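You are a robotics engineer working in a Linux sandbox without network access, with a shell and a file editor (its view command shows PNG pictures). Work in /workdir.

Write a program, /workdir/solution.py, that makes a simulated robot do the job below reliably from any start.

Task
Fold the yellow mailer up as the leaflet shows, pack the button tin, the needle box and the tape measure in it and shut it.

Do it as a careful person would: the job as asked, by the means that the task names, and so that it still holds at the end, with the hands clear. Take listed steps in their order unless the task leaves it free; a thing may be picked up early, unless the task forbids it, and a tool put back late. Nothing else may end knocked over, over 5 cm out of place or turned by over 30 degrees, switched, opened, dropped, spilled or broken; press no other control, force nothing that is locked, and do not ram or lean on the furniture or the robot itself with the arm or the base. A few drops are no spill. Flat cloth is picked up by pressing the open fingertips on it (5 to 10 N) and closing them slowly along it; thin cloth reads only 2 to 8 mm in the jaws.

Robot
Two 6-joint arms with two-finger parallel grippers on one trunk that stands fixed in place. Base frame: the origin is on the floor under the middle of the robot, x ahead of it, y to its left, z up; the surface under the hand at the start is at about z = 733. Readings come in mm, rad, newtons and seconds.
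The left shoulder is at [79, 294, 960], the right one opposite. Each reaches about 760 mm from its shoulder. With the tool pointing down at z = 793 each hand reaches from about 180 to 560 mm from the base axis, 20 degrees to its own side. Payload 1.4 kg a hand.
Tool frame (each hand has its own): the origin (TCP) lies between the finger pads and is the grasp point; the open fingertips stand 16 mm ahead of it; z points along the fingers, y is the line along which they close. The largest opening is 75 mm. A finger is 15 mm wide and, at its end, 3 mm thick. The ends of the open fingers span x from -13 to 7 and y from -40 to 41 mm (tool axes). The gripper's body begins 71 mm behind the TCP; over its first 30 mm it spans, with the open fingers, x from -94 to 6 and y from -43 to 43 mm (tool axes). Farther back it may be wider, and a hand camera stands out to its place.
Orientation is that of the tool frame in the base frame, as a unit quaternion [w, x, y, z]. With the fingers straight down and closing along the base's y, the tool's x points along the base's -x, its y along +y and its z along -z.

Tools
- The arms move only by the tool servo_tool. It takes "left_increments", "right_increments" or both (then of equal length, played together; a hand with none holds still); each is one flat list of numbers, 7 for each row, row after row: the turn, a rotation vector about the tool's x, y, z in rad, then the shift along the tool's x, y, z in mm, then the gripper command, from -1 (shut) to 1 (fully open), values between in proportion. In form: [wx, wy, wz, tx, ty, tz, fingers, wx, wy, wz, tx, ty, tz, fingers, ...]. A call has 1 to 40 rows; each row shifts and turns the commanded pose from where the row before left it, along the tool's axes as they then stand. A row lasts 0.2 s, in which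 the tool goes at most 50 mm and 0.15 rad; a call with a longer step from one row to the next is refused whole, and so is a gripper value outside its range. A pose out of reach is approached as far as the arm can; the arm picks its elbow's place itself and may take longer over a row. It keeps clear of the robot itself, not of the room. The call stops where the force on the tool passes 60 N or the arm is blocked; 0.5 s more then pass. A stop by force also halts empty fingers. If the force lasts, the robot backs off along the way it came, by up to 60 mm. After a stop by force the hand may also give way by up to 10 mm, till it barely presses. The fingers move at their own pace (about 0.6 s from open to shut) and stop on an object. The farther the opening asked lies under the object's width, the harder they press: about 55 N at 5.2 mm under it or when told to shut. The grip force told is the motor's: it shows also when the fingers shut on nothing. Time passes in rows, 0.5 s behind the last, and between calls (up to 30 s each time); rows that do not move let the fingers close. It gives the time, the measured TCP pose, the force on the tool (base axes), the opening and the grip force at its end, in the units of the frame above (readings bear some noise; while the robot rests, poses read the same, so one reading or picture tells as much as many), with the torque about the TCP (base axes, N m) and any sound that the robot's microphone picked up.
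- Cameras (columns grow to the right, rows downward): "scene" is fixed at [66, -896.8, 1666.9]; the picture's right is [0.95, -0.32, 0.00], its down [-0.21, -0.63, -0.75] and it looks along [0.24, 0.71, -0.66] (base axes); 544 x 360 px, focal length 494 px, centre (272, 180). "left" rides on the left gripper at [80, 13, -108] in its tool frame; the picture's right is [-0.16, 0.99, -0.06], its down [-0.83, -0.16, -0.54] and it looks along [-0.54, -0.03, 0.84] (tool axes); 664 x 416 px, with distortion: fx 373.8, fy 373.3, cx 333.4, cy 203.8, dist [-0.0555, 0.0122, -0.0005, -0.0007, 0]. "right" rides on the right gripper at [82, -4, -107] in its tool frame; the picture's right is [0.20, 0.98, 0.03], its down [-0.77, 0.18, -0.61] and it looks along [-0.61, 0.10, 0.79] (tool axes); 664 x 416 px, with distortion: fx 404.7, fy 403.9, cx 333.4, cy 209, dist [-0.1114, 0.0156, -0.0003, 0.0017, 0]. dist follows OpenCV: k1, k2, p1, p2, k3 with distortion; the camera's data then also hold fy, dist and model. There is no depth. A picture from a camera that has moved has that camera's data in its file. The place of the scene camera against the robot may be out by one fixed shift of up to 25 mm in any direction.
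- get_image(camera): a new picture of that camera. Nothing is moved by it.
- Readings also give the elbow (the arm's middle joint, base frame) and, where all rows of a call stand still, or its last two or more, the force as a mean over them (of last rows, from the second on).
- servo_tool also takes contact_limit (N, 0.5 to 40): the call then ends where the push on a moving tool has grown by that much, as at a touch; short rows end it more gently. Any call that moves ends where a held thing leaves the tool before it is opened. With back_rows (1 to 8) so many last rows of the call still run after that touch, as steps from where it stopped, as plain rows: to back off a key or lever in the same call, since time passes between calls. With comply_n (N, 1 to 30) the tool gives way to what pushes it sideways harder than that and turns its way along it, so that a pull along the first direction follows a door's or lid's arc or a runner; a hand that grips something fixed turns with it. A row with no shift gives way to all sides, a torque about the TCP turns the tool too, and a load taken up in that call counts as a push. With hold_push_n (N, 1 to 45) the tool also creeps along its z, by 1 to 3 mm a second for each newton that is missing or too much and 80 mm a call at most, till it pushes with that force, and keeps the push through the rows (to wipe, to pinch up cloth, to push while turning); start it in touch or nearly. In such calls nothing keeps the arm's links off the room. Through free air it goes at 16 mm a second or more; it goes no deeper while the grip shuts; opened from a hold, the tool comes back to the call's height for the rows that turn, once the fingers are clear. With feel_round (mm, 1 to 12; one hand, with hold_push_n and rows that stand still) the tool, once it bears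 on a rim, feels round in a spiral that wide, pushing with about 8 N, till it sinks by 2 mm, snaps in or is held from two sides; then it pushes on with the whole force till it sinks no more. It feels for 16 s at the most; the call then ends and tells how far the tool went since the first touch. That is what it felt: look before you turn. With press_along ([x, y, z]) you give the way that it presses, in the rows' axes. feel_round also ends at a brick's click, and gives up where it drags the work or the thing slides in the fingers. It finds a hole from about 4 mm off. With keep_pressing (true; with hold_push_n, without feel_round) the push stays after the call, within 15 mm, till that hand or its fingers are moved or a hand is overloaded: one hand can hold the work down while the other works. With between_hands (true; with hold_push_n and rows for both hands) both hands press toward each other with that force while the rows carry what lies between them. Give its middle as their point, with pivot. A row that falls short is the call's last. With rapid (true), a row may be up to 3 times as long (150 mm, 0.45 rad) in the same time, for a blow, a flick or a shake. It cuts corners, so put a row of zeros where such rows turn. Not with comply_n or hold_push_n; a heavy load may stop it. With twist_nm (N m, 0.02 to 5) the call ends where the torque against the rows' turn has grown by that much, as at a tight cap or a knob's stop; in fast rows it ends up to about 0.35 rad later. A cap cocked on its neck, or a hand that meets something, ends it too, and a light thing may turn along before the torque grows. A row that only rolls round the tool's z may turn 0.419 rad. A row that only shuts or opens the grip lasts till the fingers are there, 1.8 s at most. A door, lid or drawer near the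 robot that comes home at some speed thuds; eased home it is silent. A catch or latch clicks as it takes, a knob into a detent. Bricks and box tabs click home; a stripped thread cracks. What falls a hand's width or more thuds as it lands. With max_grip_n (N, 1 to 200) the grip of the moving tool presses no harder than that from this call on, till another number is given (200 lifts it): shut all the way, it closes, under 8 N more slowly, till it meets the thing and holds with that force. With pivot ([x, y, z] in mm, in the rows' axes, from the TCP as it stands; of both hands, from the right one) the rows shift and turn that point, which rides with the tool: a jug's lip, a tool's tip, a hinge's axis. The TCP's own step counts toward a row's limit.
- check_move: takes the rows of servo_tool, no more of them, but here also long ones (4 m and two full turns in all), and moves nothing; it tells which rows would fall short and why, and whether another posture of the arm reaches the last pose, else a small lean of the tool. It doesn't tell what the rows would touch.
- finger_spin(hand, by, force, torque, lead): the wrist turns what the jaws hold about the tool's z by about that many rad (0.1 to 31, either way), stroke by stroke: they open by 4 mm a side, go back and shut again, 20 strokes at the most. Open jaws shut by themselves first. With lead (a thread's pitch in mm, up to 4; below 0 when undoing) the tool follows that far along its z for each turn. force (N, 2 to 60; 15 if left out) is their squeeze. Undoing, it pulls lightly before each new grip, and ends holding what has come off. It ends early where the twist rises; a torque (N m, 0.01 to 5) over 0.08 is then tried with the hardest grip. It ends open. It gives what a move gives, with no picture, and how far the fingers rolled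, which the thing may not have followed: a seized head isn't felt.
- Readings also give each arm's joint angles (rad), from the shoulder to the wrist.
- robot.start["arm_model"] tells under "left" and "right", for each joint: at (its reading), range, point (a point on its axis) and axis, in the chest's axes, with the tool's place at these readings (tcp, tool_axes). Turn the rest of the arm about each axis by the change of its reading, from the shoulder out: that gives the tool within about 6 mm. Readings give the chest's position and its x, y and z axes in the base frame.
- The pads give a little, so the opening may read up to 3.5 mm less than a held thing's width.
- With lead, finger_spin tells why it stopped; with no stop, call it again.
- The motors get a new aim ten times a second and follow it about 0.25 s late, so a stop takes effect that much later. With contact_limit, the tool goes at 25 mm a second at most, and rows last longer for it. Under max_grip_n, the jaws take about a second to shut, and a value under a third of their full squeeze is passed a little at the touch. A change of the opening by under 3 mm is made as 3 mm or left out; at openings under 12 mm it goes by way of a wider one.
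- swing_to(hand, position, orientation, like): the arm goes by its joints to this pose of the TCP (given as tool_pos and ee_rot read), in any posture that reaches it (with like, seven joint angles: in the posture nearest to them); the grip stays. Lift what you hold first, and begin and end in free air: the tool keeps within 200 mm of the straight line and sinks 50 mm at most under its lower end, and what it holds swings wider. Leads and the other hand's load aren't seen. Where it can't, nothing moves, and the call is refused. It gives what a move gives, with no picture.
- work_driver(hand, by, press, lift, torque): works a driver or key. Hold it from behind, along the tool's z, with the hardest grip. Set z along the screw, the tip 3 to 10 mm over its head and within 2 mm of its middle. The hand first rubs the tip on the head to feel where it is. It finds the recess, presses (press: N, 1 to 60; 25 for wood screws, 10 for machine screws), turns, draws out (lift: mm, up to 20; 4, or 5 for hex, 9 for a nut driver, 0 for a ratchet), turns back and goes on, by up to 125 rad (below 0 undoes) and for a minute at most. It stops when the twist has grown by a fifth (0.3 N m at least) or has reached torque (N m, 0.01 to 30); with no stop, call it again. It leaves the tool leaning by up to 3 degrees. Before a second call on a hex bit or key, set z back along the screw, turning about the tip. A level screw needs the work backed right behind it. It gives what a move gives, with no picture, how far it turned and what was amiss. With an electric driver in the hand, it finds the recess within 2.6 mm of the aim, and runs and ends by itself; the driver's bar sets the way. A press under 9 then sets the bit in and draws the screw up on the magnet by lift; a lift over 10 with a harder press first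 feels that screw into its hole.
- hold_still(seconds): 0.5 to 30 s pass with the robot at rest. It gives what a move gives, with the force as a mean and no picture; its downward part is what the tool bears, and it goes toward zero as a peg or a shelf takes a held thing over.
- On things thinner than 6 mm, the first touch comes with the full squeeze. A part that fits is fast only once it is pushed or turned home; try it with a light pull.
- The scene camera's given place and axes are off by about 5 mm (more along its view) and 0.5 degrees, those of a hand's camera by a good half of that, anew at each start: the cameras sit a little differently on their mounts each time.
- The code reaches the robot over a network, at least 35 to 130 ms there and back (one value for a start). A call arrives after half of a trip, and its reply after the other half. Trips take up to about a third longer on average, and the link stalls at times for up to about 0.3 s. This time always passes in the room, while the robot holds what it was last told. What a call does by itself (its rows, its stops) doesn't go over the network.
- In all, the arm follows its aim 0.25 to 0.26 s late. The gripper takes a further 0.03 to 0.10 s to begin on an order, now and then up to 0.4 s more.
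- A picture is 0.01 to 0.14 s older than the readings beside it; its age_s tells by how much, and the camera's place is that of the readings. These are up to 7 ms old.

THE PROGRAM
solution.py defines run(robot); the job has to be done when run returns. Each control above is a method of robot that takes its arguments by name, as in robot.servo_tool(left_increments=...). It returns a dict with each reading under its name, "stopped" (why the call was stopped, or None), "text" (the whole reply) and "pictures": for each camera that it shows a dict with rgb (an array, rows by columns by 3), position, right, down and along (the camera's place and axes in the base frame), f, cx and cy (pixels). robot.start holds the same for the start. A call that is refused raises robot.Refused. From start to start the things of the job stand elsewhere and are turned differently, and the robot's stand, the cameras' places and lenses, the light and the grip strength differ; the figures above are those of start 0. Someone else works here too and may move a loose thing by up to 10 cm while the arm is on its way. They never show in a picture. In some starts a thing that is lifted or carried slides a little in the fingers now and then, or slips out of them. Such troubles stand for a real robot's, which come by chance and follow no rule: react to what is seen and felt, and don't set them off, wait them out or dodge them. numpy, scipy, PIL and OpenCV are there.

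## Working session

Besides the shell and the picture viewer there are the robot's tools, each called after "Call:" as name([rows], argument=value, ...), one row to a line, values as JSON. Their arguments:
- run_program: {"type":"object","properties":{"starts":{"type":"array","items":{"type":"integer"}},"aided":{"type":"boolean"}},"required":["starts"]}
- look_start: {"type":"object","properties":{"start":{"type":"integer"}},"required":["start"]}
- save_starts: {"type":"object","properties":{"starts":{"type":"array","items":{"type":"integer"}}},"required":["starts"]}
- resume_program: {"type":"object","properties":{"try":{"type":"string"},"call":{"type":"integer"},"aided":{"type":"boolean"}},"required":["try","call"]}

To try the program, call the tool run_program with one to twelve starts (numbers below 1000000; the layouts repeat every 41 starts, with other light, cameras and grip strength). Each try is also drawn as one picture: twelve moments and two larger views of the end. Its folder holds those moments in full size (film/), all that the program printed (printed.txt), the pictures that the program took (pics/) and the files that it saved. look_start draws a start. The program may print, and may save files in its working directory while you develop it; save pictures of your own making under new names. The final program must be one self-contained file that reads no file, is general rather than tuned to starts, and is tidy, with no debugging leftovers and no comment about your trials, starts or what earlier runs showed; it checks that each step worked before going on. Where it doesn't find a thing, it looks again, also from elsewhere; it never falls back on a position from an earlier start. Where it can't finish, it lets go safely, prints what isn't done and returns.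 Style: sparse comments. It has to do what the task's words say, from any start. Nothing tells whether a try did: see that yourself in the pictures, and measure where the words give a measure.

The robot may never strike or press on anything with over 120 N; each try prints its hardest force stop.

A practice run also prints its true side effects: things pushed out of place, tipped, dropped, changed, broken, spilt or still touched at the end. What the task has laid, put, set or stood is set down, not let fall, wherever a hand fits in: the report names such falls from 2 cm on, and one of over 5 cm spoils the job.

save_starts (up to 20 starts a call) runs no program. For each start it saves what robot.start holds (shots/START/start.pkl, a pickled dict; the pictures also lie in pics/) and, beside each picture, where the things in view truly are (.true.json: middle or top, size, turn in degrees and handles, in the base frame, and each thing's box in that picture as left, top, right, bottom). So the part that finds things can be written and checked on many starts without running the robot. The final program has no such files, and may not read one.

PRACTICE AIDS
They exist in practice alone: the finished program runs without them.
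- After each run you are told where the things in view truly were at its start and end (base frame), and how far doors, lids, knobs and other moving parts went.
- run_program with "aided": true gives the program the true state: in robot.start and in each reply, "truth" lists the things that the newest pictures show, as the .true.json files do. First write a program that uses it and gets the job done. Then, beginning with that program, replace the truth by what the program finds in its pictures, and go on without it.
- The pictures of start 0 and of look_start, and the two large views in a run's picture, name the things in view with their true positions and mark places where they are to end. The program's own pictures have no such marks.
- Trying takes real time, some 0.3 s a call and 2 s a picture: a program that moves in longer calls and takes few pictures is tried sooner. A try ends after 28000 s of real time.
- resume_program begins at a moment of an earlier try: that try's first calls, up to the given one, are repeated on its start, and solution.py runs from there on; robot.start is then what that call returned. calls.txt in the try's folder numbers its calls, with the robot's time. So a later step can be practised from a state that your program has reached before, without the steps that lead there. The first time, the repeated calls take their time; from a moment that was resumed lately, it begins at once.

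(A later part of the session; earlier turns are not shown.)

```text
truly, parts that move: yellow mailer front wall turns from 90 (shut) to 0 (open) degrees: 0 at the start, 0 to 145.6 on the way, 89.3 at the end; yellow mailer right front ear turns from 90 (shut) to 0 (open) degrees: -0 at the start, -26.2 to 157.4 on the way, 89.5 at the end; yellow mailer left front ear turns from 90 (shut) to 0 (open) degrees: -0 at the start, -26.2 to 159.2 on the way, 89.5 at the end; yellow mailer right outer wall turns from 90 (shut) to 0 (open) degrees: -0 at the start, -0 to 90.6 on the way, 89.5 at the end; yellow mailer right wall top turns from 90 (shut) to 0 (open) degrees: 0 at the start, 0 to 99.2 on the way, 92.5 at the end; yellow mailer left inner wall turns from 90 (shut) to 0 (open) degrees: 0 at the start, 0 to 109.1 on the way, 86.6 at the end; yellow mailer left wall top turns from 90 (shut) to 0 (open) degrees: 0 at the start, 0 to 99.4 on the way, 92.6 at the end; yellow mailer right inner wall turns from 90 (shut) to 0 (open) degrees: 0 at the start, 0 to 108.2 on the way, 86.8 at the end

start 89: the program ran to its end; ended at 1562 s after 1017 calls; force stops 0; side effects: none; picture: runs/153_start89/film.png
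truly, at the start (base frame, mm): yellow mailer middle [553.0, -67.0, 728.0], turned 76.0 degrees; button tin middle [671.0, -401.0, 738.0], turned -22.0 degrees; yellow mailer inside top [549.0, -66.0, 729.0], turned 76.0 degrees; needle box middle [584.0, 292.0, 736.0], turned -95.0 degrees; tape measure middle [413.0, 263.0, 736.0], turned -35.0 degrees; yellow mailer right lid wing middle [411.0, 79.0, 728.0], turned to 0.0 degrees (shut 90.0, open 0.0); yellow mailer tuck flap middle [308.0, -5.0, 728.0], turned to -0.0 degrees (shut 90.0, open 0.0); yellow mailer left lid wing middle [359.0, -128.0, 728.0], turned to 0.0 degrees (shut 90.0, open 0.0); yellow mailer lid middle [386.0, -25.0, 728.0], turned to -0.0 degrees (shut 90.0, open 0.0); yellow mailer left back ear middle [441.0, -163.0, 728.0], turned to 0.0 degrees (shut 90.0, open 0.0); yellow mailer right back ear middle [500.0, 71.0, 728.0], turned to 0.0 degrees (shut 90.0, open 0.0); yellow mailer back wall middle [469.0, -46.0, 728.0], turned to -0.0 degrees (shut 90.0, open 0.0); yellow mailer left outer wall middle [522.0, -189.0, 728.0], turned to -0.0 degrees (shut 90.0, open 0.0); yellow mailer left wall top middle [514.0, -219.0, 728.0], turned to 0.0 degrees (shut 90.0, open 0.0); yellow mailer left inner wall middle [507.0, -248.0, 728.0], turned to 0.0 degrees (shut 90.0, open 0.0); yellow mailer right outer wall middle [584.0, 55.0, 728.0], turned to -0.0 degrees (shut 90.0, open 0.0)
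truly, at the end (base frame, mm): yellow mailer middle [404.0, -2.0, 728.0], turned -87.0 degrees; yellow mailer left wall top middle [399.0, 93.0, 783.0], turned to 92.8 degrees (shut 90.0, open 0.0); yellow mailer right wall top middle [409.0, -97.0, 783.0], turned to 92.7 degrees (shut 90.0, open 0.0); yellow mailer left outer wall middle [399.0, 96.0, 756.0], turned to 89.5 degrees (shut 90.0, open 0.0); yellow mailer left lid wing middle [400.0, 85.0, 760.0], turned to 88.9 degrees (shut 90.0, open 0.0); yellow mailer left inner wall middle [399.0, 89.0, 756.0], turned to 86.4 degrees (shut 90.0, open 0.0); yellow mailer right outer wall middle [409.0, -100.0, 756.0], turned to 89.5 degrees (shut 90.0, open 0.0); yellow mailer right lid wing middle [409.0, -89.0, 760.0], turned to 88.9 degrees (shut 90.0, open 0.0); yellow mailer right inner wall middle [409.0, -93.0, 756.0], turned to 86.6 degrees (shut 90.0, open 0.0); yellow mailer lid middle [405.0, -2.0, 781.0], turned to 91.5 degrees (shut 90.0, open 0.0); yellow mailer front wall middle [345.0, -5.0, 755.0], turned to 89.4 degrees (shut 90.0, open 0.0); yellow mailer tuck flap middle [348.0, -5.0, 754.0], turned to 88.0 degrees (shut 90.0, open 0.0); yellow mailer back wall middle [463.0, 1.0, 756.0], turned to 90.9 degrees (shut 90.0, open 0.0)
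truly, parts that move: yellow mailer right lid wing turns from 90 (shut) to 0 (open) degrees: 0 at the start, 0 to 151 on the way, 88.9 at the end; yellow mailer tuck flap turns from 90 (shut) to 0 (open) degrees: -0 at the start, -0.2 to 106.4 on the way, 88 at the end; yellow mailer left lid wing turns from 90 (shut) to 0 (open) degrees: 0 at the start, -0.2 to 149.2 on the way, 88.9 at the end; yellow mailer lid turns from 90 (shut) to 0 (open) degrees: -0 at the start, -3 to 91.5 on the way, 91.5 at the end; yellow mailer left back ear turns from 90 (shut) to 0 (open) degrees: 0 at the start, 0 to 154.5 on the way, 89.5 at the end; yellow mailer right back ear turns from 90 (shut) to 0 (open) degrees: 0 at the start, 0 to 152.3 on the way, 89.5 at the end; yellow mailer back wall turns from 90 (shut) to 0 (open) degrees: -0 at the start, -0 to 91.4 on the way, 90.9 at the end; yellow mailer left outer wall turns from 90 (shut) to 0 (open) degrees: -0 at the start, -0 to 90.5 on the way, 89.5 at the end
```

```bash
cd /workdir && sh ov.sh 153; ls runs | tail -20; wc -l src/*.py; cat b.sh ov.sh lg.sh sl.sh
```

```text
== runs/153_start42  real 593s
  >> trouble: not found: tape measure
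  >> trouble: not found: tape measure
  >> trouble: not found: tape measure
== runs/153_start46 0:50 1:174 2:224 3:246 4:269 5:316 6:357 7:420 8:453 9:475 10:580 11:677 12:715  real 1930s
  ! 362 ["right hand out of reach, approached as far as the arm can: row 19 (row 19: the arm would meet the robot's body; short by 6.0 mm and 0.0 rad)
  >> trouble: the right hand fell short
  ! 363 ["right hand out of reach, approached as far as the arm can: row 1 (row 1: the arm would meet the robot's body; short by 4.0 mm and 0.0 rad)"]
  ! 366 ["right hand out of reach, approached as far as the arm can: row 3 (row 3: the arm would meet the robot's body; short by 17.0 mm and 0.0 rad)"
  ! 369 ["right hand out of reach, approached as far as the arm can: row 1 (row 1: the arm would meet the robot's body; short by 8.0 mm and 0.0 rad)"]
  ! 380 ["right hand out of reach, approached as far as the arm can: row 19 (row 19: the arm would meet the robot's body; short by 7.0 mm and 0.0 rad)
  >> trouble: the right hand fell short
  ! 381 ["right hand out of reach, approached as far as the arm can: row 1 (row 1: the arm would meet the robot's body; short by 4.0 mm and 0.017 rad)
  ! 384 ["right hand out of reach, approached as far as the arm can: row 3 (row 3: the arm would meet the robot's body; short by 17.0 mm and 0.0 rad)"
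  >> trouble: the needle box is not in the mailer
== runs/153_start49 0:50 1:134 2:184 3:206 4:229 5:276 6:317 7:345 8:377 9:399 10:502 11:602 12:645 13:698 14:738 15:767 16:796 17:835 18:962  real 1888s
== runs/153_start52 0:50 1:153 2:203 3:225 4:248 5:295 6:336 7:364 8:396 9:418 10:506 11:606 12:646 13:699 14:736 15:765 16:794 17:833 18:915  real 1738s
== runs/153_start56  real 577s
  >> trouble: not found: tape measure
  >> trouble: not found: tape measure
  >> trouble: not found: tape measure
== runs/153_start59 0:50 1:215 2:265 3:299 4:334 5:381 6:422 7:451 8:484 9:506 10:628 11:701 12:741 13:797 14:837 15:866 16:895 17:934 18:1012  real 1970s
== runs/153_start65 0:50 1:98 2:148 3:170 4:205 5:252 6:293 7:321 8:353 9:375 10:484 11:572  real 1321s
  >> trouble: the button tin is out of reach
  >> trouble: the button tin is out of reach
  >> trouble: the button tin is out of reach
== runs/153_start77 0:50 1:145 2:195 3:217 4:240 5:287 6:328 7:356 8:388 9:410 10:519 11:614 12:657 13:713 14:748 15:777 16:806 17:845 18:920  real 1767s
== runs/153_start81 0:50 1:240 2:290 3:312 4:335 5:382 6:423 7:451 8:483 9:505 10:623 11:716 12:757 13:815 14:853 15:882 16:911 17:950 18:1031  real 1901s
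== runs/153_start85 0:50 1:180 2:230 3:252 4:275 5:322 6:363 7:391 8:423 9:445 10:551 11:632 12:671 13:723 14:761 15:790 16:819 17:858 18:985  real 1797s
== runs/153_start88 0:50 1:140 2:190 3:212 4:247 5:294 6:335 7:363 8:395 9:417 10:518 11:606 12:648 13:697 14:734 15:763 16:792 17:831 18:913  real 1722s
== runs/153_start89 0:50 1:212 2:262 3:284 4:307 5:354 6:395 7:424 8:456 9:478 10:588 11:666 12:754 13:804 14:843 15:872 16:901 17:940 18:1017  real 1895s
145_start86
146_start86
147_start86
148_start86
149_start86
150_start81
151_start81
152_start77
153_start42
153_start46
153_start49
153_start52
153_start56
153_start59
153_start65
153_start77
153_start81
153_start85
153_start88
153_start89
    58 src/arm.py
   179 src/bench.py
    44 src/box.py
    52 src/cam.py
    56 src/dev.py
   153 src/dev2.py
    37 src/e1.py
    29 src/e10.py
    15 src/e11.py
    58 src/e12.py
   218 src/e13.py
   218 src/e13_full.py
    13 src/e14.py
    14 src/e15.py
    24 src/e2.py
    13 src/e3.py
    13 src/e4.py
    27 src/e5.py
    17 src/e6.py
    17 src/e7.py
    16 src/e8.py
    50 src/e9.py
    45 src/job.py
     7 src/job0.py
    89 src/kin.py
   154 src/lid.py
   171 src/lid_old.py
    51 src/pack.py
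   233 src/rig.py
    30 src/rig0.py
   352 src/setup.py
   178 src/sides.py
   126 src/sight.py
   119 src/table.py
   166 src/track.py
   205 src/walls.py
  3247 total
# b.sh [STOP [TRACE [CAMS]]] dev build; b.sh final
P="kin cam arm box rig track sight table bench setup walls sides pack lid job"
for k in $P; do [ -f src/$k.py ] && cat src/$k.py; done > solution.py
[ "$1" = final ] || { cat src/dev2.py; echo "LIMIT=${LIMIT:-0};STOP=${1:-99};TRACE='$2'.split();CAMS='${3:-scene}'.split()"; } >> solution.py
python3 -m py_compile solution.py
# overview of the newest run (or run $1)
n=${1:-$(ls runs | tail -1 | cut -c1-3)}; for d in runs/${n}_start*; do echo "== $d $(grep '^CK' $d/log.txt | awk '{printf "%s:%s ",$2,$NF}') $(tail -1 $d/log.txt)"; grep -E '>>|Error|  !' $d/log.txt | grep -v -E "heard: [a-z ,]*click|held thing left" | cut -c1-${2:-150} | head -${3:-10}; done
# lg.sh [start glob] [grep pattern] : logs of the newest run
n=$(ls runs | tail -1 | cut -c1-3); for d in runs/${n}_start${1:-*}; do echo "== $d"; grep -E "${2:-.}" $d/log.txt | cut -c1-230; done
sed -e 's/box([^)]*) //; s/T([^)]*) //; s/ [rl] e([^)]*) P(0,0,-16) g[0-9]*//; s/: the held thing.*//; s/\(\]tab[0-9.]*\) r\[[^]]*\]tab[0-9.]*/\1/; s/ [LR][tio]=[0-9]* / /g' runs/$(ls runs | tail -1)/log.txt | cut -c1-170 | tail -n +${1:-1}
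```

```bash
cd /workdir && cat src/setup.py
```

```text
MIDDLE, CENTROID = vec(0, 62, 0), vec(0, 55, 0)
# Inside corners of the blank's outline: where a fingertip is set down, and where it is then aimed.
NOTCHES = {'front': ((170, -76, 0), (149, -60, 0)), 'back': ((170, 76, 0), (149, 60, 0)),
           'wing': ((132, 127, 0), (99, 116, 0)), 'tuck': ((104, 240, 0), (84, 222, 0))}
THUMB = (0, -130, 0), (0, -108, 0)
PAIRS = [('back', 'front'), ('front', 'back'), ('tuck', 'front'), ('front', 'tuck'), ('wing', 'front'), ('front', 'wing'),
         ('wing', 'wing')]


def middle_of(box):
    return origin(box) + rz(box['yaw']) @ MIDDLE


def placed_at(box, middle, yaw):
    x, y, _ = middle - rz(yaw) @ MIDDLE
    return {**box, 'x': x, 'y': y, 'yaw': yaw}


def partway(a, b, t):
    return placed_at(a, (1 - t) * middle_of(a) + t * middle_of(b), a['yaw'] + t * wrap(b['yaw'] - a['yaw']))


def pushed(box, notch, way):
    """Where the flat blank gets to while a fingertip that pushes it this way goes 20 mm."""
    spin = np.cross(notch - CENTROID, way) / 120 ** 2
    step = 20 / np.linalg.norm(way + np.cross(spin, notch - CENTROID))
    return placed_at(box, middle_of(box) + step * rz(box['yaw']) @ way, box['yaw'] + np.degrees(step * spin[2]))


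def swept(a, b):
    return np.concatenate([carry(frames(partway(a, b, t)), OWNER[::2], EDGE[::2]) for t in np.linspace(0, 1, 30)])


def hover(pose):
    """Where a hand's camera sees well what it would take at this pose."""
    return pose.moved(70 * UP + np.clip(65 - 190 * pose.R[2, 0], 0, 65) * unit(pose.R[:, 0] * (1, 1, 0)))


def leaning(pose):
    return abs(pose.R[2, 1]) > 0.1


class Setup(Bench):
    """Finds everything, clears the work place and slides the mailer about."""

    def survey(self):
        for _ in range(3):
            views = self.tour(OVERVIEW + STUDY[::2])
            score, blank = find_blank(views[:2 * len(OVERVIEW)], self.box)
            blank = score > 0.5 and self.sight.study(views, blank)
            if blank:
                self.box = blank
                found = find_things([self.sight.placed(view) for view in views], blank['z'])
                self.things = {name: thing for name, (score, thing) in found.items() if score > 0.45}
                self.table = Table(views, blank, self.things.values())
                if len(self.things) == len(THINGS):
                    return
        raise Trouble('not found: ' + (', '.join(set(THINGS) - set(self.things)) if self.table else 'the mailer'))

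    def study(self):
        for _ in range(2):
            blank = self.sight.study(self.tour(STUDY[::-1]), self.box)
            if blank:
                self.box = blank
                return
            self.find_mailer()
        print('the close pictures of the blank disagree; going by the first survey')

    def berth(self, x):
        """The mailer squared up before the robot, as far ahead up to x as there is room for it."""
        for x in np.arange(x, 300, -5.0):
            goal = {**self.box, 'x': x, 'y': 0.0, 'yaw': -90.0}
            edges = carry(frames(goal), OWNER, EDGE)
            if self.table.room(edges[edges[:, 2] < goal['z'] + 80]) > 24:
                break
        return goal

    def route(self, goal):
        """Places by which the mailer gets to a goal without touching anything fixed."""
        for x in np.arange(goal['x'] + 62, 330, -5.0):
            if self.table.room(vec(x, 0, 0)) > 265:
                break
        stops = [self.box, *(placed_at(goal, vec(x, 0, 0), box['yaw']) for box in (self.box, goal)), goal]
        return stops[next((k for k in (3, 2) if self.passable(stops[k])), 1):]

    def passable(self, goal):
        return self.table.room(swept(self.box, goal)) >= min(18, self.table.room(swept(self.box, self.box)) - 4)

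    def track(self, s, points, swings=(0, 60, -70)):
        """Poses that slide the shut fingertips along the table through these points, as far as the arm can."""
        path = []
        for p, step in zip(points, np.diff(points, axis=0, prepend=points[:1])):
            way, home = step / max(np.linalg.norm(step), 1e-3), homeward(s, p)
            leans = [(home + 180, tilt) for tilt in range(0, 57, 7)] + [(180, 15), (180, 30)]
            poses = (Pose(p + tilt / 10 * UP, stance(home + s * swings[0], toward, tilt), 0, 2.2 * (way - UP))
                     for toward, tilt in leans)
            pose = next((pose for pose in poses if self.rig.reaches(HAND[s], pose, pose.moved(40 * UP))), None)
            # Friction wedges a fingertip against the table where it is pushed ahead of its arm.
            if not pose or self.table.depth(p) < 8 or UP @ self.rig.give(HAND[s], pose) @ (UP - 1.45 * way) < 0:
                return max(path, self.track(s, points, swings[1:]) if swings[1:] else [], key=len)
            path.append(pose)
        return path

    def touch_down(self, poses):
        """Lowers the fingertips at these poses till they sink no further."""
        for _ in range(5):
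            heights = {s: self.at(s).p[2] - pose.p[2] for s, pose in poses.items()}
            self.go({s: pose.moved(min(heights[s] - 3, 0) * UP, push=-3 * UP) for s, pose in poses.items()}, 30, rest=1)
            if all(self.at(s).p[2] - pose.p[2] > heights[s] - 1.5 for s, pose in poses.items()):
                return

    def push(self, paths):
        self.go({s: [*self.rig.detour(HAND[s], path[0].moved(40 * UP)), path[0].moved(9 * UP)]
                 for s, path in paths.items()})
        self.touch_down({s: path[0] for s, path in paths.items()})
        paths = {s: [pose.moved((self.at(s).p - path[0].p) * UP, push=pose.push) for pose in path]
                 for s, path in paths.items()}
        self.go(paths, 60, rest=1)
        self.go({s: path[-1].moved(push=0.3 * path[-1].push) for s, path in paths.items()}, rest=1)
        self.go({s: [self.at(s).moved(gap=0), self.at(s).moved(40 * UP, 0)] for s in paths})

    def steer(self, goal):
        """Takes the flat blank toward a goal between two fingertips in opposite notches, as far as they can."""
        stages, best = [self.box] + [partway(self.box, goal, t) for t in np.linspace(0, 1, 13)], [(), ()]
        for pair in PAIRS:
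            for k in (1, -1):
                points = {s: np.array([origin(box) + rz(box['yaw']) @ (vec(k * s, 1, 1) * NOTCHES[notch][i > 0])
                                       for i, box in enumerate(stages)]) for s, notch in zip(HAND, pair)}
                dx, dy, _ = (points[-1] - points[1]).T
                free = dy + 0.4 * np.maximum(abs(dx) - 270, 0) > 185
                # A fingertip that twists far in the narrow notch by a wing jams there.
                for s in (s for s, notch in zip(HAND, pair) if notch == 'wing'):
                    twist = homeward(s, points[s].T) - [box['yaw'] for box in stages]
                    free &= abs(wrap(twist - twist[1])) < 36
                count = np.cumprod(free).sum()
                if count > len(best):
                    best = max(best, list(zip(*(self.track(s, points[s][:count]) for s in HAND))), key=len)
        if len(best) > 3:
            self.push(dict(zip(HAND, zip(*best))))
            self.box = stages[len(best) - 1]
        return len(best) > 3

    def shove(self):
        """Brings the flat blank nearer to the work place with one fingertip in a notch."""
        def astray(box):
            return np.linalg.norm(middle_of(box) - (WORK + 30, 0, box['z'])) + 2 * abs(wrap(box['yaw'] + 90))

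        options = []
        for entry, notch in (np.array(ends) * (k, 1, 1) for ends in (*NOTCHES.values(), THUMB) for k in (1, -1)):
            for way in (unit(CENTROID - notch), *(rz(a) @ unit(notch - entry) for a in (-38, 38))):
                stages = [self.box]
                while len(stages) < 6 and astray(pushed(stages[-1], notch, way)) < astray(stages[-1]) - 4:
                    stages.append(pushed(stages[-1], notch, way))
                points = [origin(box) + rz(box['yaw']) @ p for box, p in zip(stages[:1] + stages, [entry] + 6 * [notch])]
                for s in HAND if len(stages) > 1 else ():
                    path = self.track(s, points) if s * points[0][1] < 150 else []
                    goal = stages[max(len(path) - 2, 0)]
                    if len(path) > 2 and self.passable(goal) and self.table.depth(middle_of(goal)) > 100:
                        options.append((astray(goal) + s * points[0][1] / 20, s, path, goal))
        if not options:
            raise Trouble('the mailer is out of reach')
        _, s, path, goal = min(options, key=lambda option: option[0])
        self.withdraw(-s)
        self.push({s: path})
        self.box = goal

    def square_up(self):
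        for n in range(12):
            goal = self.berth(WORK - 8)
            stops = self.route(goal)
            self.clear(np.concatenate([swept(a, b) for a, b in zip([self.box] + stops, stops)]))
            if n == 8:
                self.study()
            self.find_mailer()
            if np.linalg.norm(origin(goal) - origin(self.box)) < 9 + n and abs(wrap(self.box['yaw'] + 90)) < 3 + n / 2:
                self.box['yaw'] = wrap(self.box['yaw'] + 90) - 90
                return
            if not self.steer(self.route(goal)[0]):
                self.shove()
        raise Trouble('the mailer will not slide into place')

    def in_the_way(self, p, sweep):
        return (abs(p[1]) < 365 - 0.8 * max(0, p[0] - 520)
                or np.linalg.norm(sweep[:, :2] - p[:2], axis=1).min() < 65)

    def clear(self, sweep):
        for _ in range(8):
            names = [name for name, thing in self.things.items() if self.in_the_way(thing.p, sweep)]
            if not names:
                return
            self.put_aside(max(names, key=lambda name: abs(self.things[name].p[1])), sweep)
        raise Trouble('the work place cannot be cleared')

    def grasp_at(self, thing, bearing, tilt, lean=0):
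        gap, deeper = min(75, 2 * thing.half[1] + 26), max(0, tilt - 25) / 4
        R = rz(bearing) @ rx(lean) @ stance(0, 180, tilt)
        return Pose(thing.p + rz(bearing) @ vec(-deeper, 0, 6 + gap / 2 * abs(R[2, 1])), R, gap)

    def grasps(self, thing, tilts, leans=(0,)):
        """The ways to take a thing, best first: side, tilt and pose."""
        others = np.concatenate([np.r_[t.outline(), [t.p]] for t in self.things.values() if t.name != thing.name])
        options = []
        for s in HAND:
            home = homeward(s, thing.p)
            for bearing in home + np.arange(-105, 106, 15) if thing.round else (thing.yaw, thing.yaw + 180):
                for rank, tilt in enumerate(tilts):
                    for lean in leans:
                        pose = self.grasp_at(thing, bearing, tilt, lean)
                        near = abs((others - thing.p) @ rz(bearing))[:, :2] - (24, pose.gap / 2 + 12)
                        cost = (abs(wrap(bearing - home)) / 90 + rank + abs(lean) / 2 + s * thing.p[1] / 30
                                + max(0, 8 - near.max(1).min()))
                        options.append((cost, s, tilt, pose))
        for _, s, tilt, pose in sorted(options, key=lambda option: option[0]):
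            if self.rig.reaches(HAND[s], pose, hover(pose)) and all(map(self.spares_mailer, (pose, hover(pose)))):
                yield s, tilt, pose

    def sighted(self, thing, views, z=None):
        masks = [~tones(view, self.box['z']).bare & (view.card == 0) for view in views]
        if z is None:
            near = (np.linalg.norm((GRID - thing.p)[..., :2], axis=2) < 130) & (self.table.distance > 10)
            score, seen = find_things(views, self.box['z'], near)[thing.name]
            guess = seen if score > 0.45 else thing
        else:
            guess = Thing(thing.name, vec(*thing.p[:2], z), thing.yaw)
        seen, share = fit_thing(views, masks, guess)
        return seen if share > 0.85 else None

    def seek(self, name):
        for stops in (OVERVIEW, OVERVIEW[::-1]):
            score, self.things[name] = find_things(self.tour(stops), self.box['z'], self.table.distance > 10)[name]
            if score > 0.45:
                return self.park(*HAND)
        raise Trouble('the %s is not to be found' % name)

    def inspect(self, s, thing, pose):
        """Brings a hand over the pose at which it would take a thing; gives the thing as it is seen from there."""
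        self.withdraw(-s)
        self.lift(s)
        if abs(pose.p[0] - self.aim(s).p[0]) > 220:
            self.withdraw(s)
        self.go({s: self.rig.detour(HAND[s], hover(pose))}, 180)
        return self.sighted(thing, self.views(s))

    def pick(self, name, plan):
        """Takes a thing in the way that plan chooses for it as it is last seen; gives that choice."""
        for n in range(7):
            if n == 4:
                self.seek(name)
            thing = self.things[name]
            choice = plan(thing)
            if not choice:
                return None
            s, pose = choice[:2]
            seen = self.inspect(s, thing, pose)
            if not seen:
                self.seek(name)
                continue
            self.things[name], twist = seen, 0 if seen.round else wrap(2 * (seen.yaw - thing.yaw)) / 2
            if np.linalg.norm(seen.p - thing.p) > 10 or abs(twist) > 8:
                continue
            pose = Pose(pose.p + seen.p - thing.p, rz(twist) @ pose.R, pose.gap)
            self.go({s: [pose.moved(36 * UP), pose.moved(6 * UP)]}, 70)
            self.go({s: pose.moved(-4 * UP, push=-5 * UP)}, 30, rest=2)
            # The touch tells the table's height here, and with it a close picture places the thing exactly.
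            rise = self.at(s).lowest() - seen.p[2]
            close = rise < 13 and self.sighted(seen, self.views(s), seen.p[2] + rise)
            if close and np.linalg.norm((close.p - seen.p)[:2]) < 18:
                self.go({s: pose.moved(close.p - seen.p)}, 40, rest=1)
                self.rig.settle(HAND[s], within=1.5)
                width = 2 * seen.half[1]
                if 0.8 < (self.grip(s, force=7.5) if seen.round else self.grip_lightly(s, width)) / width < 1.17:
                    return choice
            self.loosen(s, pose.gap)
            self.lift(s)
        raise Trouble('the %s cannot be picked up' % name)

    def level_way(self, s, goal):
        return [pose.moved((goal.p - pose.p) * UP, self.aim(s).gap) for pose in self.rig.detour(HAND[s], goal)]

    def deliver(self, s, name, way, landing):
        """Carries a thing low over the table, then along a way, and sets it down; tells whether it stayed held."""
        self.rig.carried, gap = {HAND[s]: 2 * self.things[name].half[1]}, self.aim(s).gap
        try:
            self.go({s: self.aim(s).moved(36 * UP)}, 70)
            for leg in (self.level_way(s, way[0]), [pose.moved(gap=gap) for pose in way[1:]]):
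                if not self.rig.holds():
                    raise Trouble('it has slipped out')
                self.go({s: leg}, 100)
            self.rig.settle(HAND[s], within=1.5)
            self.go({s: [pose.moved(gap=gap, push=-2 * UP) for pose in landing]}, 30, rest=1)
            return True
        except Trouble as why:
            print('%s: %s' % (name, why))
            self.rig.wait(1)
            if self.rig.holds():
                self.go({s: self.aim(s).moved((landing[0].p - self.aim(s).p) * UP)}, 40, rest=1)
                self.loosen(s, self.at(s).gap + 10)
            return False
        finally:
            self.rig.carried, self.things[name].p = {}, vec(*self.at(s).p[:2], self.box['z'])

    def fetch(self, s, thing):
        """Draws a thing that lies awkwardly at arm's length nearer, with the fingertips behind its nearer end."""
        home, along = homeward(s, thing.p), rz(thing.yaw)[:, 0]
        inward = rz(home)[:, 0]
        end = thing.p + np.sign(along @ inward) * (thing.half[0] - thing.half[1]) * along + 14 * UP
        path = [Pose(end + d * inward, stance(home, home + 180, 42), 0, inward - 1.2 * UP) for d in range(-36, 45, 6)]
        path = [pose for pose in path if self.rig.reaches(HAND[s], pose, pose.moved(40 * UP))]
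        if len(path) < 6:
            raise Trouble('the %s is out of reach' % thing.name)
        self.push({s: path})
        thing.p = thing.p + 30 * inward

    def put_aside(self, name, sweep):
        """Sets a thing down beside the work place, turned so that it is easy to take again."""
        spots = [vec(x, y * s, self.box['z']) for x in range(260, 560, 20) for y in range(385, 560, 20) for s in HAND]
        spots = [p for p in spots if self.table.depth(p) > 70 and self.table.room(p) > 90
                 and np.linalg.norm(sweep[:, :2] - p[:2], axis=1).min() > 80
                 and all(np.linalg.norm(t.p - p) > 100 for t in self.things.values() if t.name != name)]

        def plan(thing):
            for s, tilt, pose in self.grasps(thing, (20, 30, 10, 40, 0, -10, -20, -28), (0, 12, -12)):
                ends = [(p, tilt) for p in sorted(spots, key=lambda p: np.linalg.norm(p - thing.p) + 2 * abs(p[0] - 400))]
                if leaning(pose):
                    ends = [(thing.p + rz(homeward(s, thing.p)) @ vec(d, 0, 0), tilt)
                            for d, tilt in ((20, 20), (20, 30), (20, 40), (-30, -10), (-30, -20))]
                for p, tilt in ends[:60]:
                    down = self.grasp_at(Thing(name, p), homeward(s, p), tilt)
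                    if self.rig.reaches(HAND[s], down):
                        return s, pose, down, Thing(name, p, homeward(s, p))

        choice = self.pick(name, plan)
        if not choice:
            thing = self.things[name]
            s = 1 if thing.p[1] < 0 else -1
            thing = self.things[name] = self.inspect(s, thing, self.grasp_at(thing, homeward(s, thing.p), 40)) or thing
            return plan(thing) or self.fetch(s, thing)
        s, pose, down, self.things[name] = choice
        if leaning(pose):
            # A leaning hand has the thing only by its edges, so it just turns it on the spot.
            self.go({s: self.level_way(s, down.moved(3 * UP))}, 50, rest=1)
        else:
            self.deliver(s, name, [down.moved(36 * UP), down.moved(8 * UP)], [down])
        self.loosen(s, pose.gap)
        self.go({s: [self.aim(s).moved(36 * UP), hover(self.aim(s))]})
        seen = self.sighted(self.things[name], self.views(s))
        if seen:
            self.things[name] = seen
        else:
            self.seek(name)
```

```bash
cd /workdir && cat src/table.py src/pack.py src/job.py src/bench.py
```

```text
THINGS = {'needle box': (40, 17, 20), 'button tin': (26, 26, 23.5), 'tape measure': (25, 25, 19.5)}
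Tones = namedtuple('Tones', 'bare red white green')


class Thing:
    def __init__(self, name, p, yaw=0.0):
        self.name, self.p, self.yaw, self.scale = name, p, yaw, 1.0
        self.half, self.height = vec(*THINGS[name][:2], 0), THINGS[name][2]
        self.round = self.half[0] == self.half[1]

    def outline(self, margin=0.0):
        corners = [rz(a)[0] for a in range(0, 360, 20)] if self.round else [(1, 1, 0), (-1, 1, 0), (-1, -1, 0), (1, -1, 0)]
        return (np.array(corners) * (self.scale * self.half + margin)) @ rz(self.yaw).T + self.p

    def distance(self, points):
        flat = abs((points - self.p) @ rz(self.yaw))[..., :2]
        return np.linalg.norm(flat, axis=-1) - self.half[0] if self.round else (flat - self.half[:2]).max(-1)


def tones(view, z):
    """Sorts the pixels by how their colour differs from the table's."""
    uv, seen = view.project(GRID[80:155:2, ::2] + z * UP)
    col, row = uv[seen].astype(int).T
    level = np.log(cv2.GaussianBlur(view.smooth, (0, 0), 1) + 12)
    table = level[row, col][(view.free[row, col] > 0) & (view.card[row, col] == 0)]
    r, g, b = cv2.split(level - np.median(table if len(table) > 30 else level[view.votes.repeat(2, 0).repeat(2, 1) < 0], 0))
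    warm, light = r - g, (r + g + b) / 3
    white = (light > 0.3) & (g - b < 0.42) & (warm < 0.5) & (r - b > 0.15)
    red = (warm > 0.5 + 0.4 * np.maximum(g - b, 0)) & (level[..., 0] - level[..., 1] > 0.4)
    bare = (r - b < 0.17) & (abs(g - b) < 0.17) & (abs(light + 0.15) < 0.65)
    return Tones(bare, red, white, (g - b > 0.22) & (warm < 0.08))


def blur(layer, kernel):
    return cv2.filter2D(layer, -1, (kernel / kernel.sum()).astype('f4'), borderType=cv2.BORDER_CONSTANT)


def stamp(thing, margin):
    corners = np.round(((thing.outline(margin) - thing.p)[:, 1::-1] / 4 + 16) * 16).astype('i4')
    return cv2.fillPoly(np.zeros((33, 33)), [corners], 1, shift=4)


def plan_view(views, layers, z):
    """Lays layers of several pictures out on the grid; near pictures count most."""
    weights = [from_above(v, v.free, z) * (300 / np.linalg.norm(GRID + z * UP - v.p, axis=2)) ** 6 for v in views]
    return [sum(from_above(v, layer, z) * w for v, layer, w in zip(views, same, weights)) / (sum(weights) + 1e-4)
            for same in zip(*layers)]


def find_things(views, z, where=True):
    """For each thing, how well the likeliest of the given cells fits it, and the thing there."""
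    bare, red, white, green, card, seen = plan_view(views, [(*tones(v, z), v.card, v.free) for v in views], z + 20)
    on_table = blur(bare + card - 0.55 * seen, np.ones((33, 33))) > 0
    near = where & on_table & (np.hypot(GRID[..., 0] - 60, abs(GRID[..., 1]) - 300) < 740)
    found = {}
    for name in THINGS:
        for yaw in range(0, 180, 12 if name == 'needle box' else 180):
            thing = Thing(name, np.zeros(3), yaw)
            body, ring = stamp(thing, -3), stamp(thing, 16) - stamp(thing, 7)
            if name == 'button tin':
                score = np.minimum(blur(red + white, body), 2 * blur(red, body)) - 1.5 * blur(red, ring)
            elif name == 'tape measure':
                score = (np.minimum(blur(red + white - 2 * green, body), 1.4 * blur(white, body)) - 1.5 * blur(white, ring)
                         + np.minimum(blur(red, stamp(thing, -15)) - 0.25, 0))
            else:
                score = (1.2 * blur(white + green - 2 * red, body) - blur(white + green / 2, ring)
                         + 5 * (np.minimum(blur(green, stamp(thing, 3)), 0.08) + np.minimum(blur(white, body), 0.1) - 0.18))
            cell = np.unravel_index(np.where(near, score, -9).argmax(), score.shape)
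            if name not in found or score[cell] > found[name][0]:
                found[name] = score[cell], Thing(name, GRID[cell] + z * UP, yaw)
    return found


def fit_thing(views, masks, thing):
    """Lays the thing's outline on what the masks mark; gives it, and the share of it that is marked."""
    def shaped(d):
        other = copy.copy(thing)
        other.p, other.yaw = thing.p + (*d[:2], 0), thing.yaw + 2 * d[2]
        other.scale = np.clip(1 + d[3] / 60, 0.88, 1.12)
        return other

    def marks(d):
        foot, out = shaped(d).outline(), []
        for view, mask in zip(views, masks):
            uv, seen = view.project(np.r_[foot, foot + thing.height * UP])
            if seen.any():
                hull = cv2.convexHull(np.round(uv * 16).astype('i4'))
                inside = cv2.fillPoly(np.zeros(mask.shape, 'u1'), [hull], 1, shift=4) > 0
                out.append(mask[inside & (view.free > 0)])
        return np.concatenate(out + [[0]])

    best = climb(lambda d: (marks(d) - 0.6).sum(), np.zeros(4), (5, 2, 0.7))
    return shaped(best), marks(best).mean()


class Table:
    """The front edge of the table, and how far each place lies from what stands on it besides the job's things."""

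    def __init__(self, views, blank, things):
        bare, seen = plan_view(views, [(tones(v, blank['z']).bare, v.free) for v in views], blank['z'])
        own = cv2.dilate(footprint(blank), np.ones((7, 7)))
        for thing in things:
            own |= np.linalg.norm((GRID - thing.p)[..., :2], axis=2) < thing.half[0] + 25
        votes = np.where(own, 0.02, 2 * bare - seen - 0.05)[:110, 75:275]
        x, y = GRID[:110, 75:275, 0], GRID[:110, 75:275, 1]
        self.front, self.skew = max(((a, b) for a in range(120, 400, 4) for b in np.arange(-0.3, 0.3, 0.015)),
                                    key=lambda line: votes[x > line[0] + line[1] * y].sum())
        taken = (bare < 0.4 * seen) & (own == 0) & (self.depth(GRID) > 60)
        taken = cv2.morphologyEx(taken.astype('u1'), cv2.MORPH_OPEN, np.ones((5, 5)))
        self.distance = 4 * cv2.distanceTransform(1 - taken, cv2.DIST_L2, 5)

    def depth(self, p):
        return p[..., 0] - self.front - self.skew * p[..., 1]

    def room(self, points):
        cells = np.clip(np.round((points - GRID[0, 0])[..., :2] / 4).astype(int), 0, np.array(GRID.shape[:2]) - 1)
        return self.distance[cells[..., 0], cells[..., 1]].min()


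# Where each thing is set down in the tray, and how far it is then slid toward the middle.
LAYOUT = {'button tin': (50, 19, 0), 'needle box': (-8, 2, 0), 'tape measure': (-57, 19, 10)}


class Pack(Sides):
    end = 1

    def stowing(self, thing):
        """How to take a thing so that the hand fits into the tray with it."""
        if self.inside(thing):
            return None
        x, y, slide = LAYOUT[thing.name]
        for s, tilt, pose in self.grasps(thing, (20, 30, 10) if thing.round else (30, 38, 20)):
            if thing.name == next(iter(LAYOUT)):
                self.end = s
            # The hand leans away from the upright lid, which would catch the wrist.
            axes, z = (rx(18) @ stance(0, 180, 20), 17) if thing.round else (stance(-90, 90, max(tilt, 30)), 9)
            k = s * self.end
            way = [self.pose(s, p, axes) for p in ((230, -15, 48), (165, -15, 48), (140, -12, 90), (k * x, y - 18, 90),
                                                   (k * x, y - 7, 45), (k * x, y, z), (k * (x + slide), y, z))]
            if self.rig.reaches(HAND[s], *way):
                return s, pose, way

    def inside(self, thing):
        return (abs((thing.p - origin(self.box)) @ rz(self.box['yaw']))[:2] < (85, 55)).all()

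    def in_tray(self, name, views):
        """Colours are dull in the tray's shade, so this looks for the thing's shape in what is not card."""
        masks = [(view.card == 0) & (view.smooth.max(2) > 30) for view in views]
        seen, share = fit_thing(views, masks, Thing(name, self.things[name].p + 3 * UP, self.box['yaw'] + 90))
        return share > 0.7 and self.inside(seen)

    def pack(self, name):
        for _ in range(5):
            views = self.centre_tray().views
            if np.linalg.norm(self.things[name].p - origin(self.box)) < 200:
                self.go({1: self.pose(1, (45, -18, 100), (0, 180, 5), 75)})
                if self.in_tray(name, views + self.views(1)):
                    return
                self.park(1)
            choice = self.pick(name, self.stowing)
            if choice:
                s, _, way = choice
                if self.deliver(s, name, way[:-2], way[-2:]):
                    self.loosen(s, self.at(s).gap + 7)
                    self.go({s: [pose.moved(gap=self.aim(s).gap) for pose in way[4:2:-1]]}, 70)
            elif not self.inside(self.things[name]):
                self.put_aside(name, swept(self.box, self.box))
        raise Trouble('the %s is not in the mailer' % name)


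class Job(Lid):
    def steps(self):
        return [('finding everything', self.survey), ('squaring the blank up', self.square_up),
                ('measuring the blank', self.study),
                *((HAND[s] + ' back ear', self.crease_back_ear, s) for s in HAND), ('back wall', self.raise_back, -1),
                ('creasing the front wall', self.start_front, -1), ('front wall', self.raise_front, 1),
                *((HAND[s] + ' front ear', self.sweep_front_ear, s) for s in HAND),
                *((HAND[s] + ' side wall', self.fold_side, s) for s in HAND),
                *(('packing the ' + name, self.pack, name) for name in LAYOUT),
                *((HAND[s] + ' lid wing', self.fold_wing, s) for s in HAND),
                ('tuck flap', self.crease_tuck, 1), ('shutting the lid', self.shut, 1)]

    def release(self):
        """Takes the load off both hands, then opens and withdraws each as far as it will go."""
        def relax(s):
            self.go({s: self.at(s).moved(gap=self.aim(s).gap)}, rest=1)

        def back_off(s):
            self.let_go(s, self.at(s).gap + 16 if self.aim(s).gap == 0 and self.at(s).gap > 0.8 else 0)

        for action in (relax, back_off, self.park, self.park):
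            for s in HAND:
                with suppress(Exception):
                    action(s)

    def perform(self, step, *args):
        for _ in range(3):
            try:
                step(*args)
                return True
            except Exception as why:
                print('trouble:', why)
                self.release()
        return False


def run(robot):
    job = Job(robot)
    steps = job.steps()
    for i, (_, *step) in enumerate(steps):
        if not job.perform(*step):
            return print('not done:', ', '.join(name for name, *_ in steps[i:]))
    print('the mailer is folded, packed and shut')


HAND = {1: 'right', -1: 'left'}
WORK = 405
OVERVIEW = [((140, -90, 170), (-90, 0, 0), 75), ((260, -40, 300), (-160, 40, 20), 0), ((410, -60, 290), (-180, 130, 20), 0),
            ((420, -190, 290), (-50, 20, 20), 0), ((350, -110, 300), (10, 60, 30), 0), ((230, -20, 300), (0, 100, 10), 75)]
OVER_TRAY = [((170, -88, 150), (-90, 180, 15), 75)]
BESIDE_LID = [((190, -58, 195), (-30, 150, 29), 75), ((190, -58, 122), (-30, 150, 42), 75)]
STUDY = [((120, -50, 120), (0, 100, 38), 75), ((110, -40, 190), (-20, 130, 35), 0), ((120, 40, 200), (-10, 180, 35), 75),
         ((80, 40, 120), (0, 175, 25), 0), ((140, 20, 110), (-45, 0, 0), 75), ((200, 0, 110), (-60, 160, 30), 0),
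         ((70, 60, 100), (-90, 180, 35), 75), ((150, 60, 100), (-90, 180, 10), 0), ((115, -40, 110), (-90, 90, 27), 75),
         ((130, 20, 170), (-110, 75, 30), 0), ((110, -60, 120), (-135, 0, 0), 75), ((130, -20, 130), (-90, 90, 15), 0)]


def wrap(deg):
    return (deg + 180) % 360 - 180


def cs(deg):
    return np.cos(np.radians(deg)), np.sin(np.radians(deg))


def homeward(s, p):
    """The bearing from a place to this side's shoulder."""
    return np.degrees(np.arctan2(-300 * s - p[1], 60 - p[0]))


class Bench:
    """The mailer and the hands about it. A side is 1 for the right hand and -1 for the left. Poses are given for
    the right hand, in the mailer's frame (x to its right, y toward its lid), and mirrored for the left."""

    def __init__(self, robot):
        self.rig = Rig(robot)
        self.sight = Sight(self.rig)
        self.box = dict(x=WORK, y=0, z=730, yaw=-90, **dict.fromkeys(CREASES, 0.0))
        self.table, self.things, self.posts = None, {}, OVER_TRAY

    def way(self, s, *v):
        return rz(self.box['yaw']) @ (vec(s, 1, 1) * v)

    def pose(self, s, p, axes, gap=0, pad=(0, 0, 0), push=(0, 0, 0)):
        """With pad, p is the place of the fingertip that lies on that side."""
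        R = stance(*axes) if isinstance(axes, tuple) else axes
        R = rz(self.box['yaw']) @ (vec(s, 1, 1)[:, None] * R * vec(1, s, 1))
        shift = R[:, 1] * np.sign(R[:, 1] @ self.way(s, *pad)) * gap / 2
        return Pose(origin(self.box) + self.way(s, *p) - shift, R, gap, self.way(s, *push))

    def fixed(self, s, p, axes, gap):
        """A pose about the middle of the work place, wherever the mailer lies."""
        pose, R = self.pose(s, p, axes, gap), rz(-90 - self.box['yaw'])
        return Pose(vec(WORK, 0, self.box['z']) + R @ (pose.p - origin(self.box)), R @ pose.R, gap)

    def swung(self, pose, pivot, R, push=(0, 0, 0)):
        M = rz(self.box['yaw'])
        pivot, R = origin(self.box) + M @ pivot, M @ R @ M.T
        return Pose(pivot + R @ (pose.p - pivot), R @ pose.R, pose.gap, M @ push)

    def aim(self, s):
        return self.rig.aim[HAND[s]]

    def at(self, s):
        return self.rig.at(HAND[s])

    def go(self, ways, speed=120.0, rest=0, **options):
        self.rig.go({HAND[s]: way for s, way in ways.items()}, speed, rest, **options)

    def grip(self, s, gap=0, force=200):
        for _ in range(4):
            before = self.at(s).gap
            self.rig.play({HAND[s]: [self.aim(s).moved(gap=gap)] * 4}, max_grip_n=force)
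            if force > 50 or abs(self.at(s).gap - before) < 0.5:
                break
        return self.at(s).gap

    def grip_lightly(self, s, width):
        """Tries ever narrower openings till the thing is felt, since a force limit is passed at the touch."""
        enough = 1.9
        for gap in np.arange(width + 4.2, width - 7, -0.3):
            self.rig.play({HAND[s]: [self.aim(s).moved(gap=gap + more) for more in (4.5, 4.5, 0)]}, max_grip_n=200)
            force = self.rig.last[HAND[s] + '_grasp_force']
            if force > enough:
                break
            # The first touch reads high, as it also shifts the thing.
            if force > 0.3:
                enough = 1.2
        return self.at(s).gap

    def loosen(self, s, gap):
        self.grip(s, gap, 4.5)
        self.grip(s, gap)

    def lift(self, s, z=100):
        aim = self.aim(s)
        if aim.push.any() or aim.p[2] < self.box['z'] + z - 1:
            tops = [aim.moved(rz(homeward(s, aim.p)) @ vec(back, 0, max(0, self.box['z'] + z - aim.p[2])))
                    for back in range(0, 70, 10)]
            self.go({s: [aim.moved(), next((top for top in tops if self.rig.reaches(HAND[s], top)), tops[0])]})

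    def let_go(self, s, gap=30):
        self.rig.carried.pop(HAND[s], None)
        self.go({s: self.at(s).moved(gap=self.aim(s).gap)}, rest=2)
        free = self.aim(s).moved(gap=max(gap, self.aim(s).gap))
        self.go({s: [free, free, free.moved(-50 * free.R[:, 2])]}, max_grip_n=200)

    def come_round(self, s):
        """Lifts a hand; from far behind the upright lid, it also comes back by the side."""
        self.lift(s)
        if self.box['back'] > 45 and self.aim(s).p[0] > self.box['x'] + 150:
            self.withdraw(s)

    def park(self, *sides, post=0):
        for s in sides:
            self.come_round(s)
        shift = np.clip(origin(self.box) - (WORK, 0, 0), (-70, -30, 0), (50, 30, 0))
        self.go({s: self.rig.detour(HAND[s], self.fixed(s, *self.posts[post]).moved(shift)) for s in sides}, 180)
        for s in sides:
            if HAND[s] in self.rig.adrift:
                self.rig.resync(HAND[s])

    def withdraw(self, s):
        self.lift(s)
        self.go({s: self.rig.detour(HAND[s], self.fixed(s, (370, -90, 150), (-90, 0, 0), 75))}, 180)

    def views(self, *sides):
        self.rig.wait(0.5)
        return [self.sight.view(HAND[s]) for s in sides]

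    def tour(self, stops):
        views = []
        for s in HAND:
            self.come_round(s)
        for stop in stops:
            self.go({s: self.rig.detour(HAND[s], self.fixed(s, *stop)) for s in HAND}, 200)
            views += self.views(*HAND)
        return views

    def match(self, views, state, ranges, slack):
        loose = {k: 1.0 if state[k] == 0 else 3.0 for k in CREASES}
        place = dict(x=slack, y=slack, yaw=slack / 2)
        state = search(views, state, ranges)
        rough = refine(views, state, {**place, **dict.fromkeys(ranges, 6.0)}, radii=(14, 10, 7, 5)).state
        return refine(views, search(views, rough, ranges), {**place, **loose, **dict.fromkeys(ranges, 6.0)},
                      radii=(7, 5, 3, 2.5))

    def look(self, sides, ranges={}, earlier=[]):
        """Updates the mailer's place, and the named creases within their ranges, from these hands' cameras."""
        views = earlier + self.views(*sides)
        fit = self.match(views, self.box, ranges, 4.0)
        for state in (self.box, fit.state) if fit.share < 0.72 else ():
            def moved(d):
                return {**state, **{k: self.box[k] + x for k, x in zip(PLACE, d * (1, 1, 0.6))}}
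            shift = climb(lambda d: likeness(views, moved(d), 0), np.zeros(3), (16, 6, 2))
            fit = max(fit, self.match(views, moved(shift), ranges, 6.0), key=lambda f: f.met * f.share)
        if fit.share < 0.45 or fit.met < 25:
            raise Trouble('the mailer is not as expected')
        self.box.update({k: fit.state[k] for k in (*PLACE, *ranges)})
        return fit

    def find_mailer(self, ranges={}):
        def look_round():
            views = []
            for post in range(1, len(self.posts)):
                self.park(*HAND, post=post)
                views += self.views(*HAND)
            self.park(*HAND)
            return self.look(HAND, ranges, views)

        try:
            return look_round()
        except Trouble:
            views = self.tour(OVERVIEW)
            self.box.update(find_blank(views, self.box)[1])
            self.box.update({k: v for k, v in self.match(views, self.box, ranges, 10).state.items() if k in PLACE})
            return look_round()

    def spares_mailer(self, pose):
        x, y, z = ((carry(frames(self.box), OWNER, EDGE) - pose.p) @ pose.R).T
        hand = (x < 10) & (x > np.maximum(z - 10, -100)) & (abs(y) < pose.gap / 2 + 6 - z / 3) & (abs(z + 100) < 100)
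        return not (hand | (abs(np.c_[x - 55, y, z + 137]) < (55, 22, 22)).all(1)).any()
```

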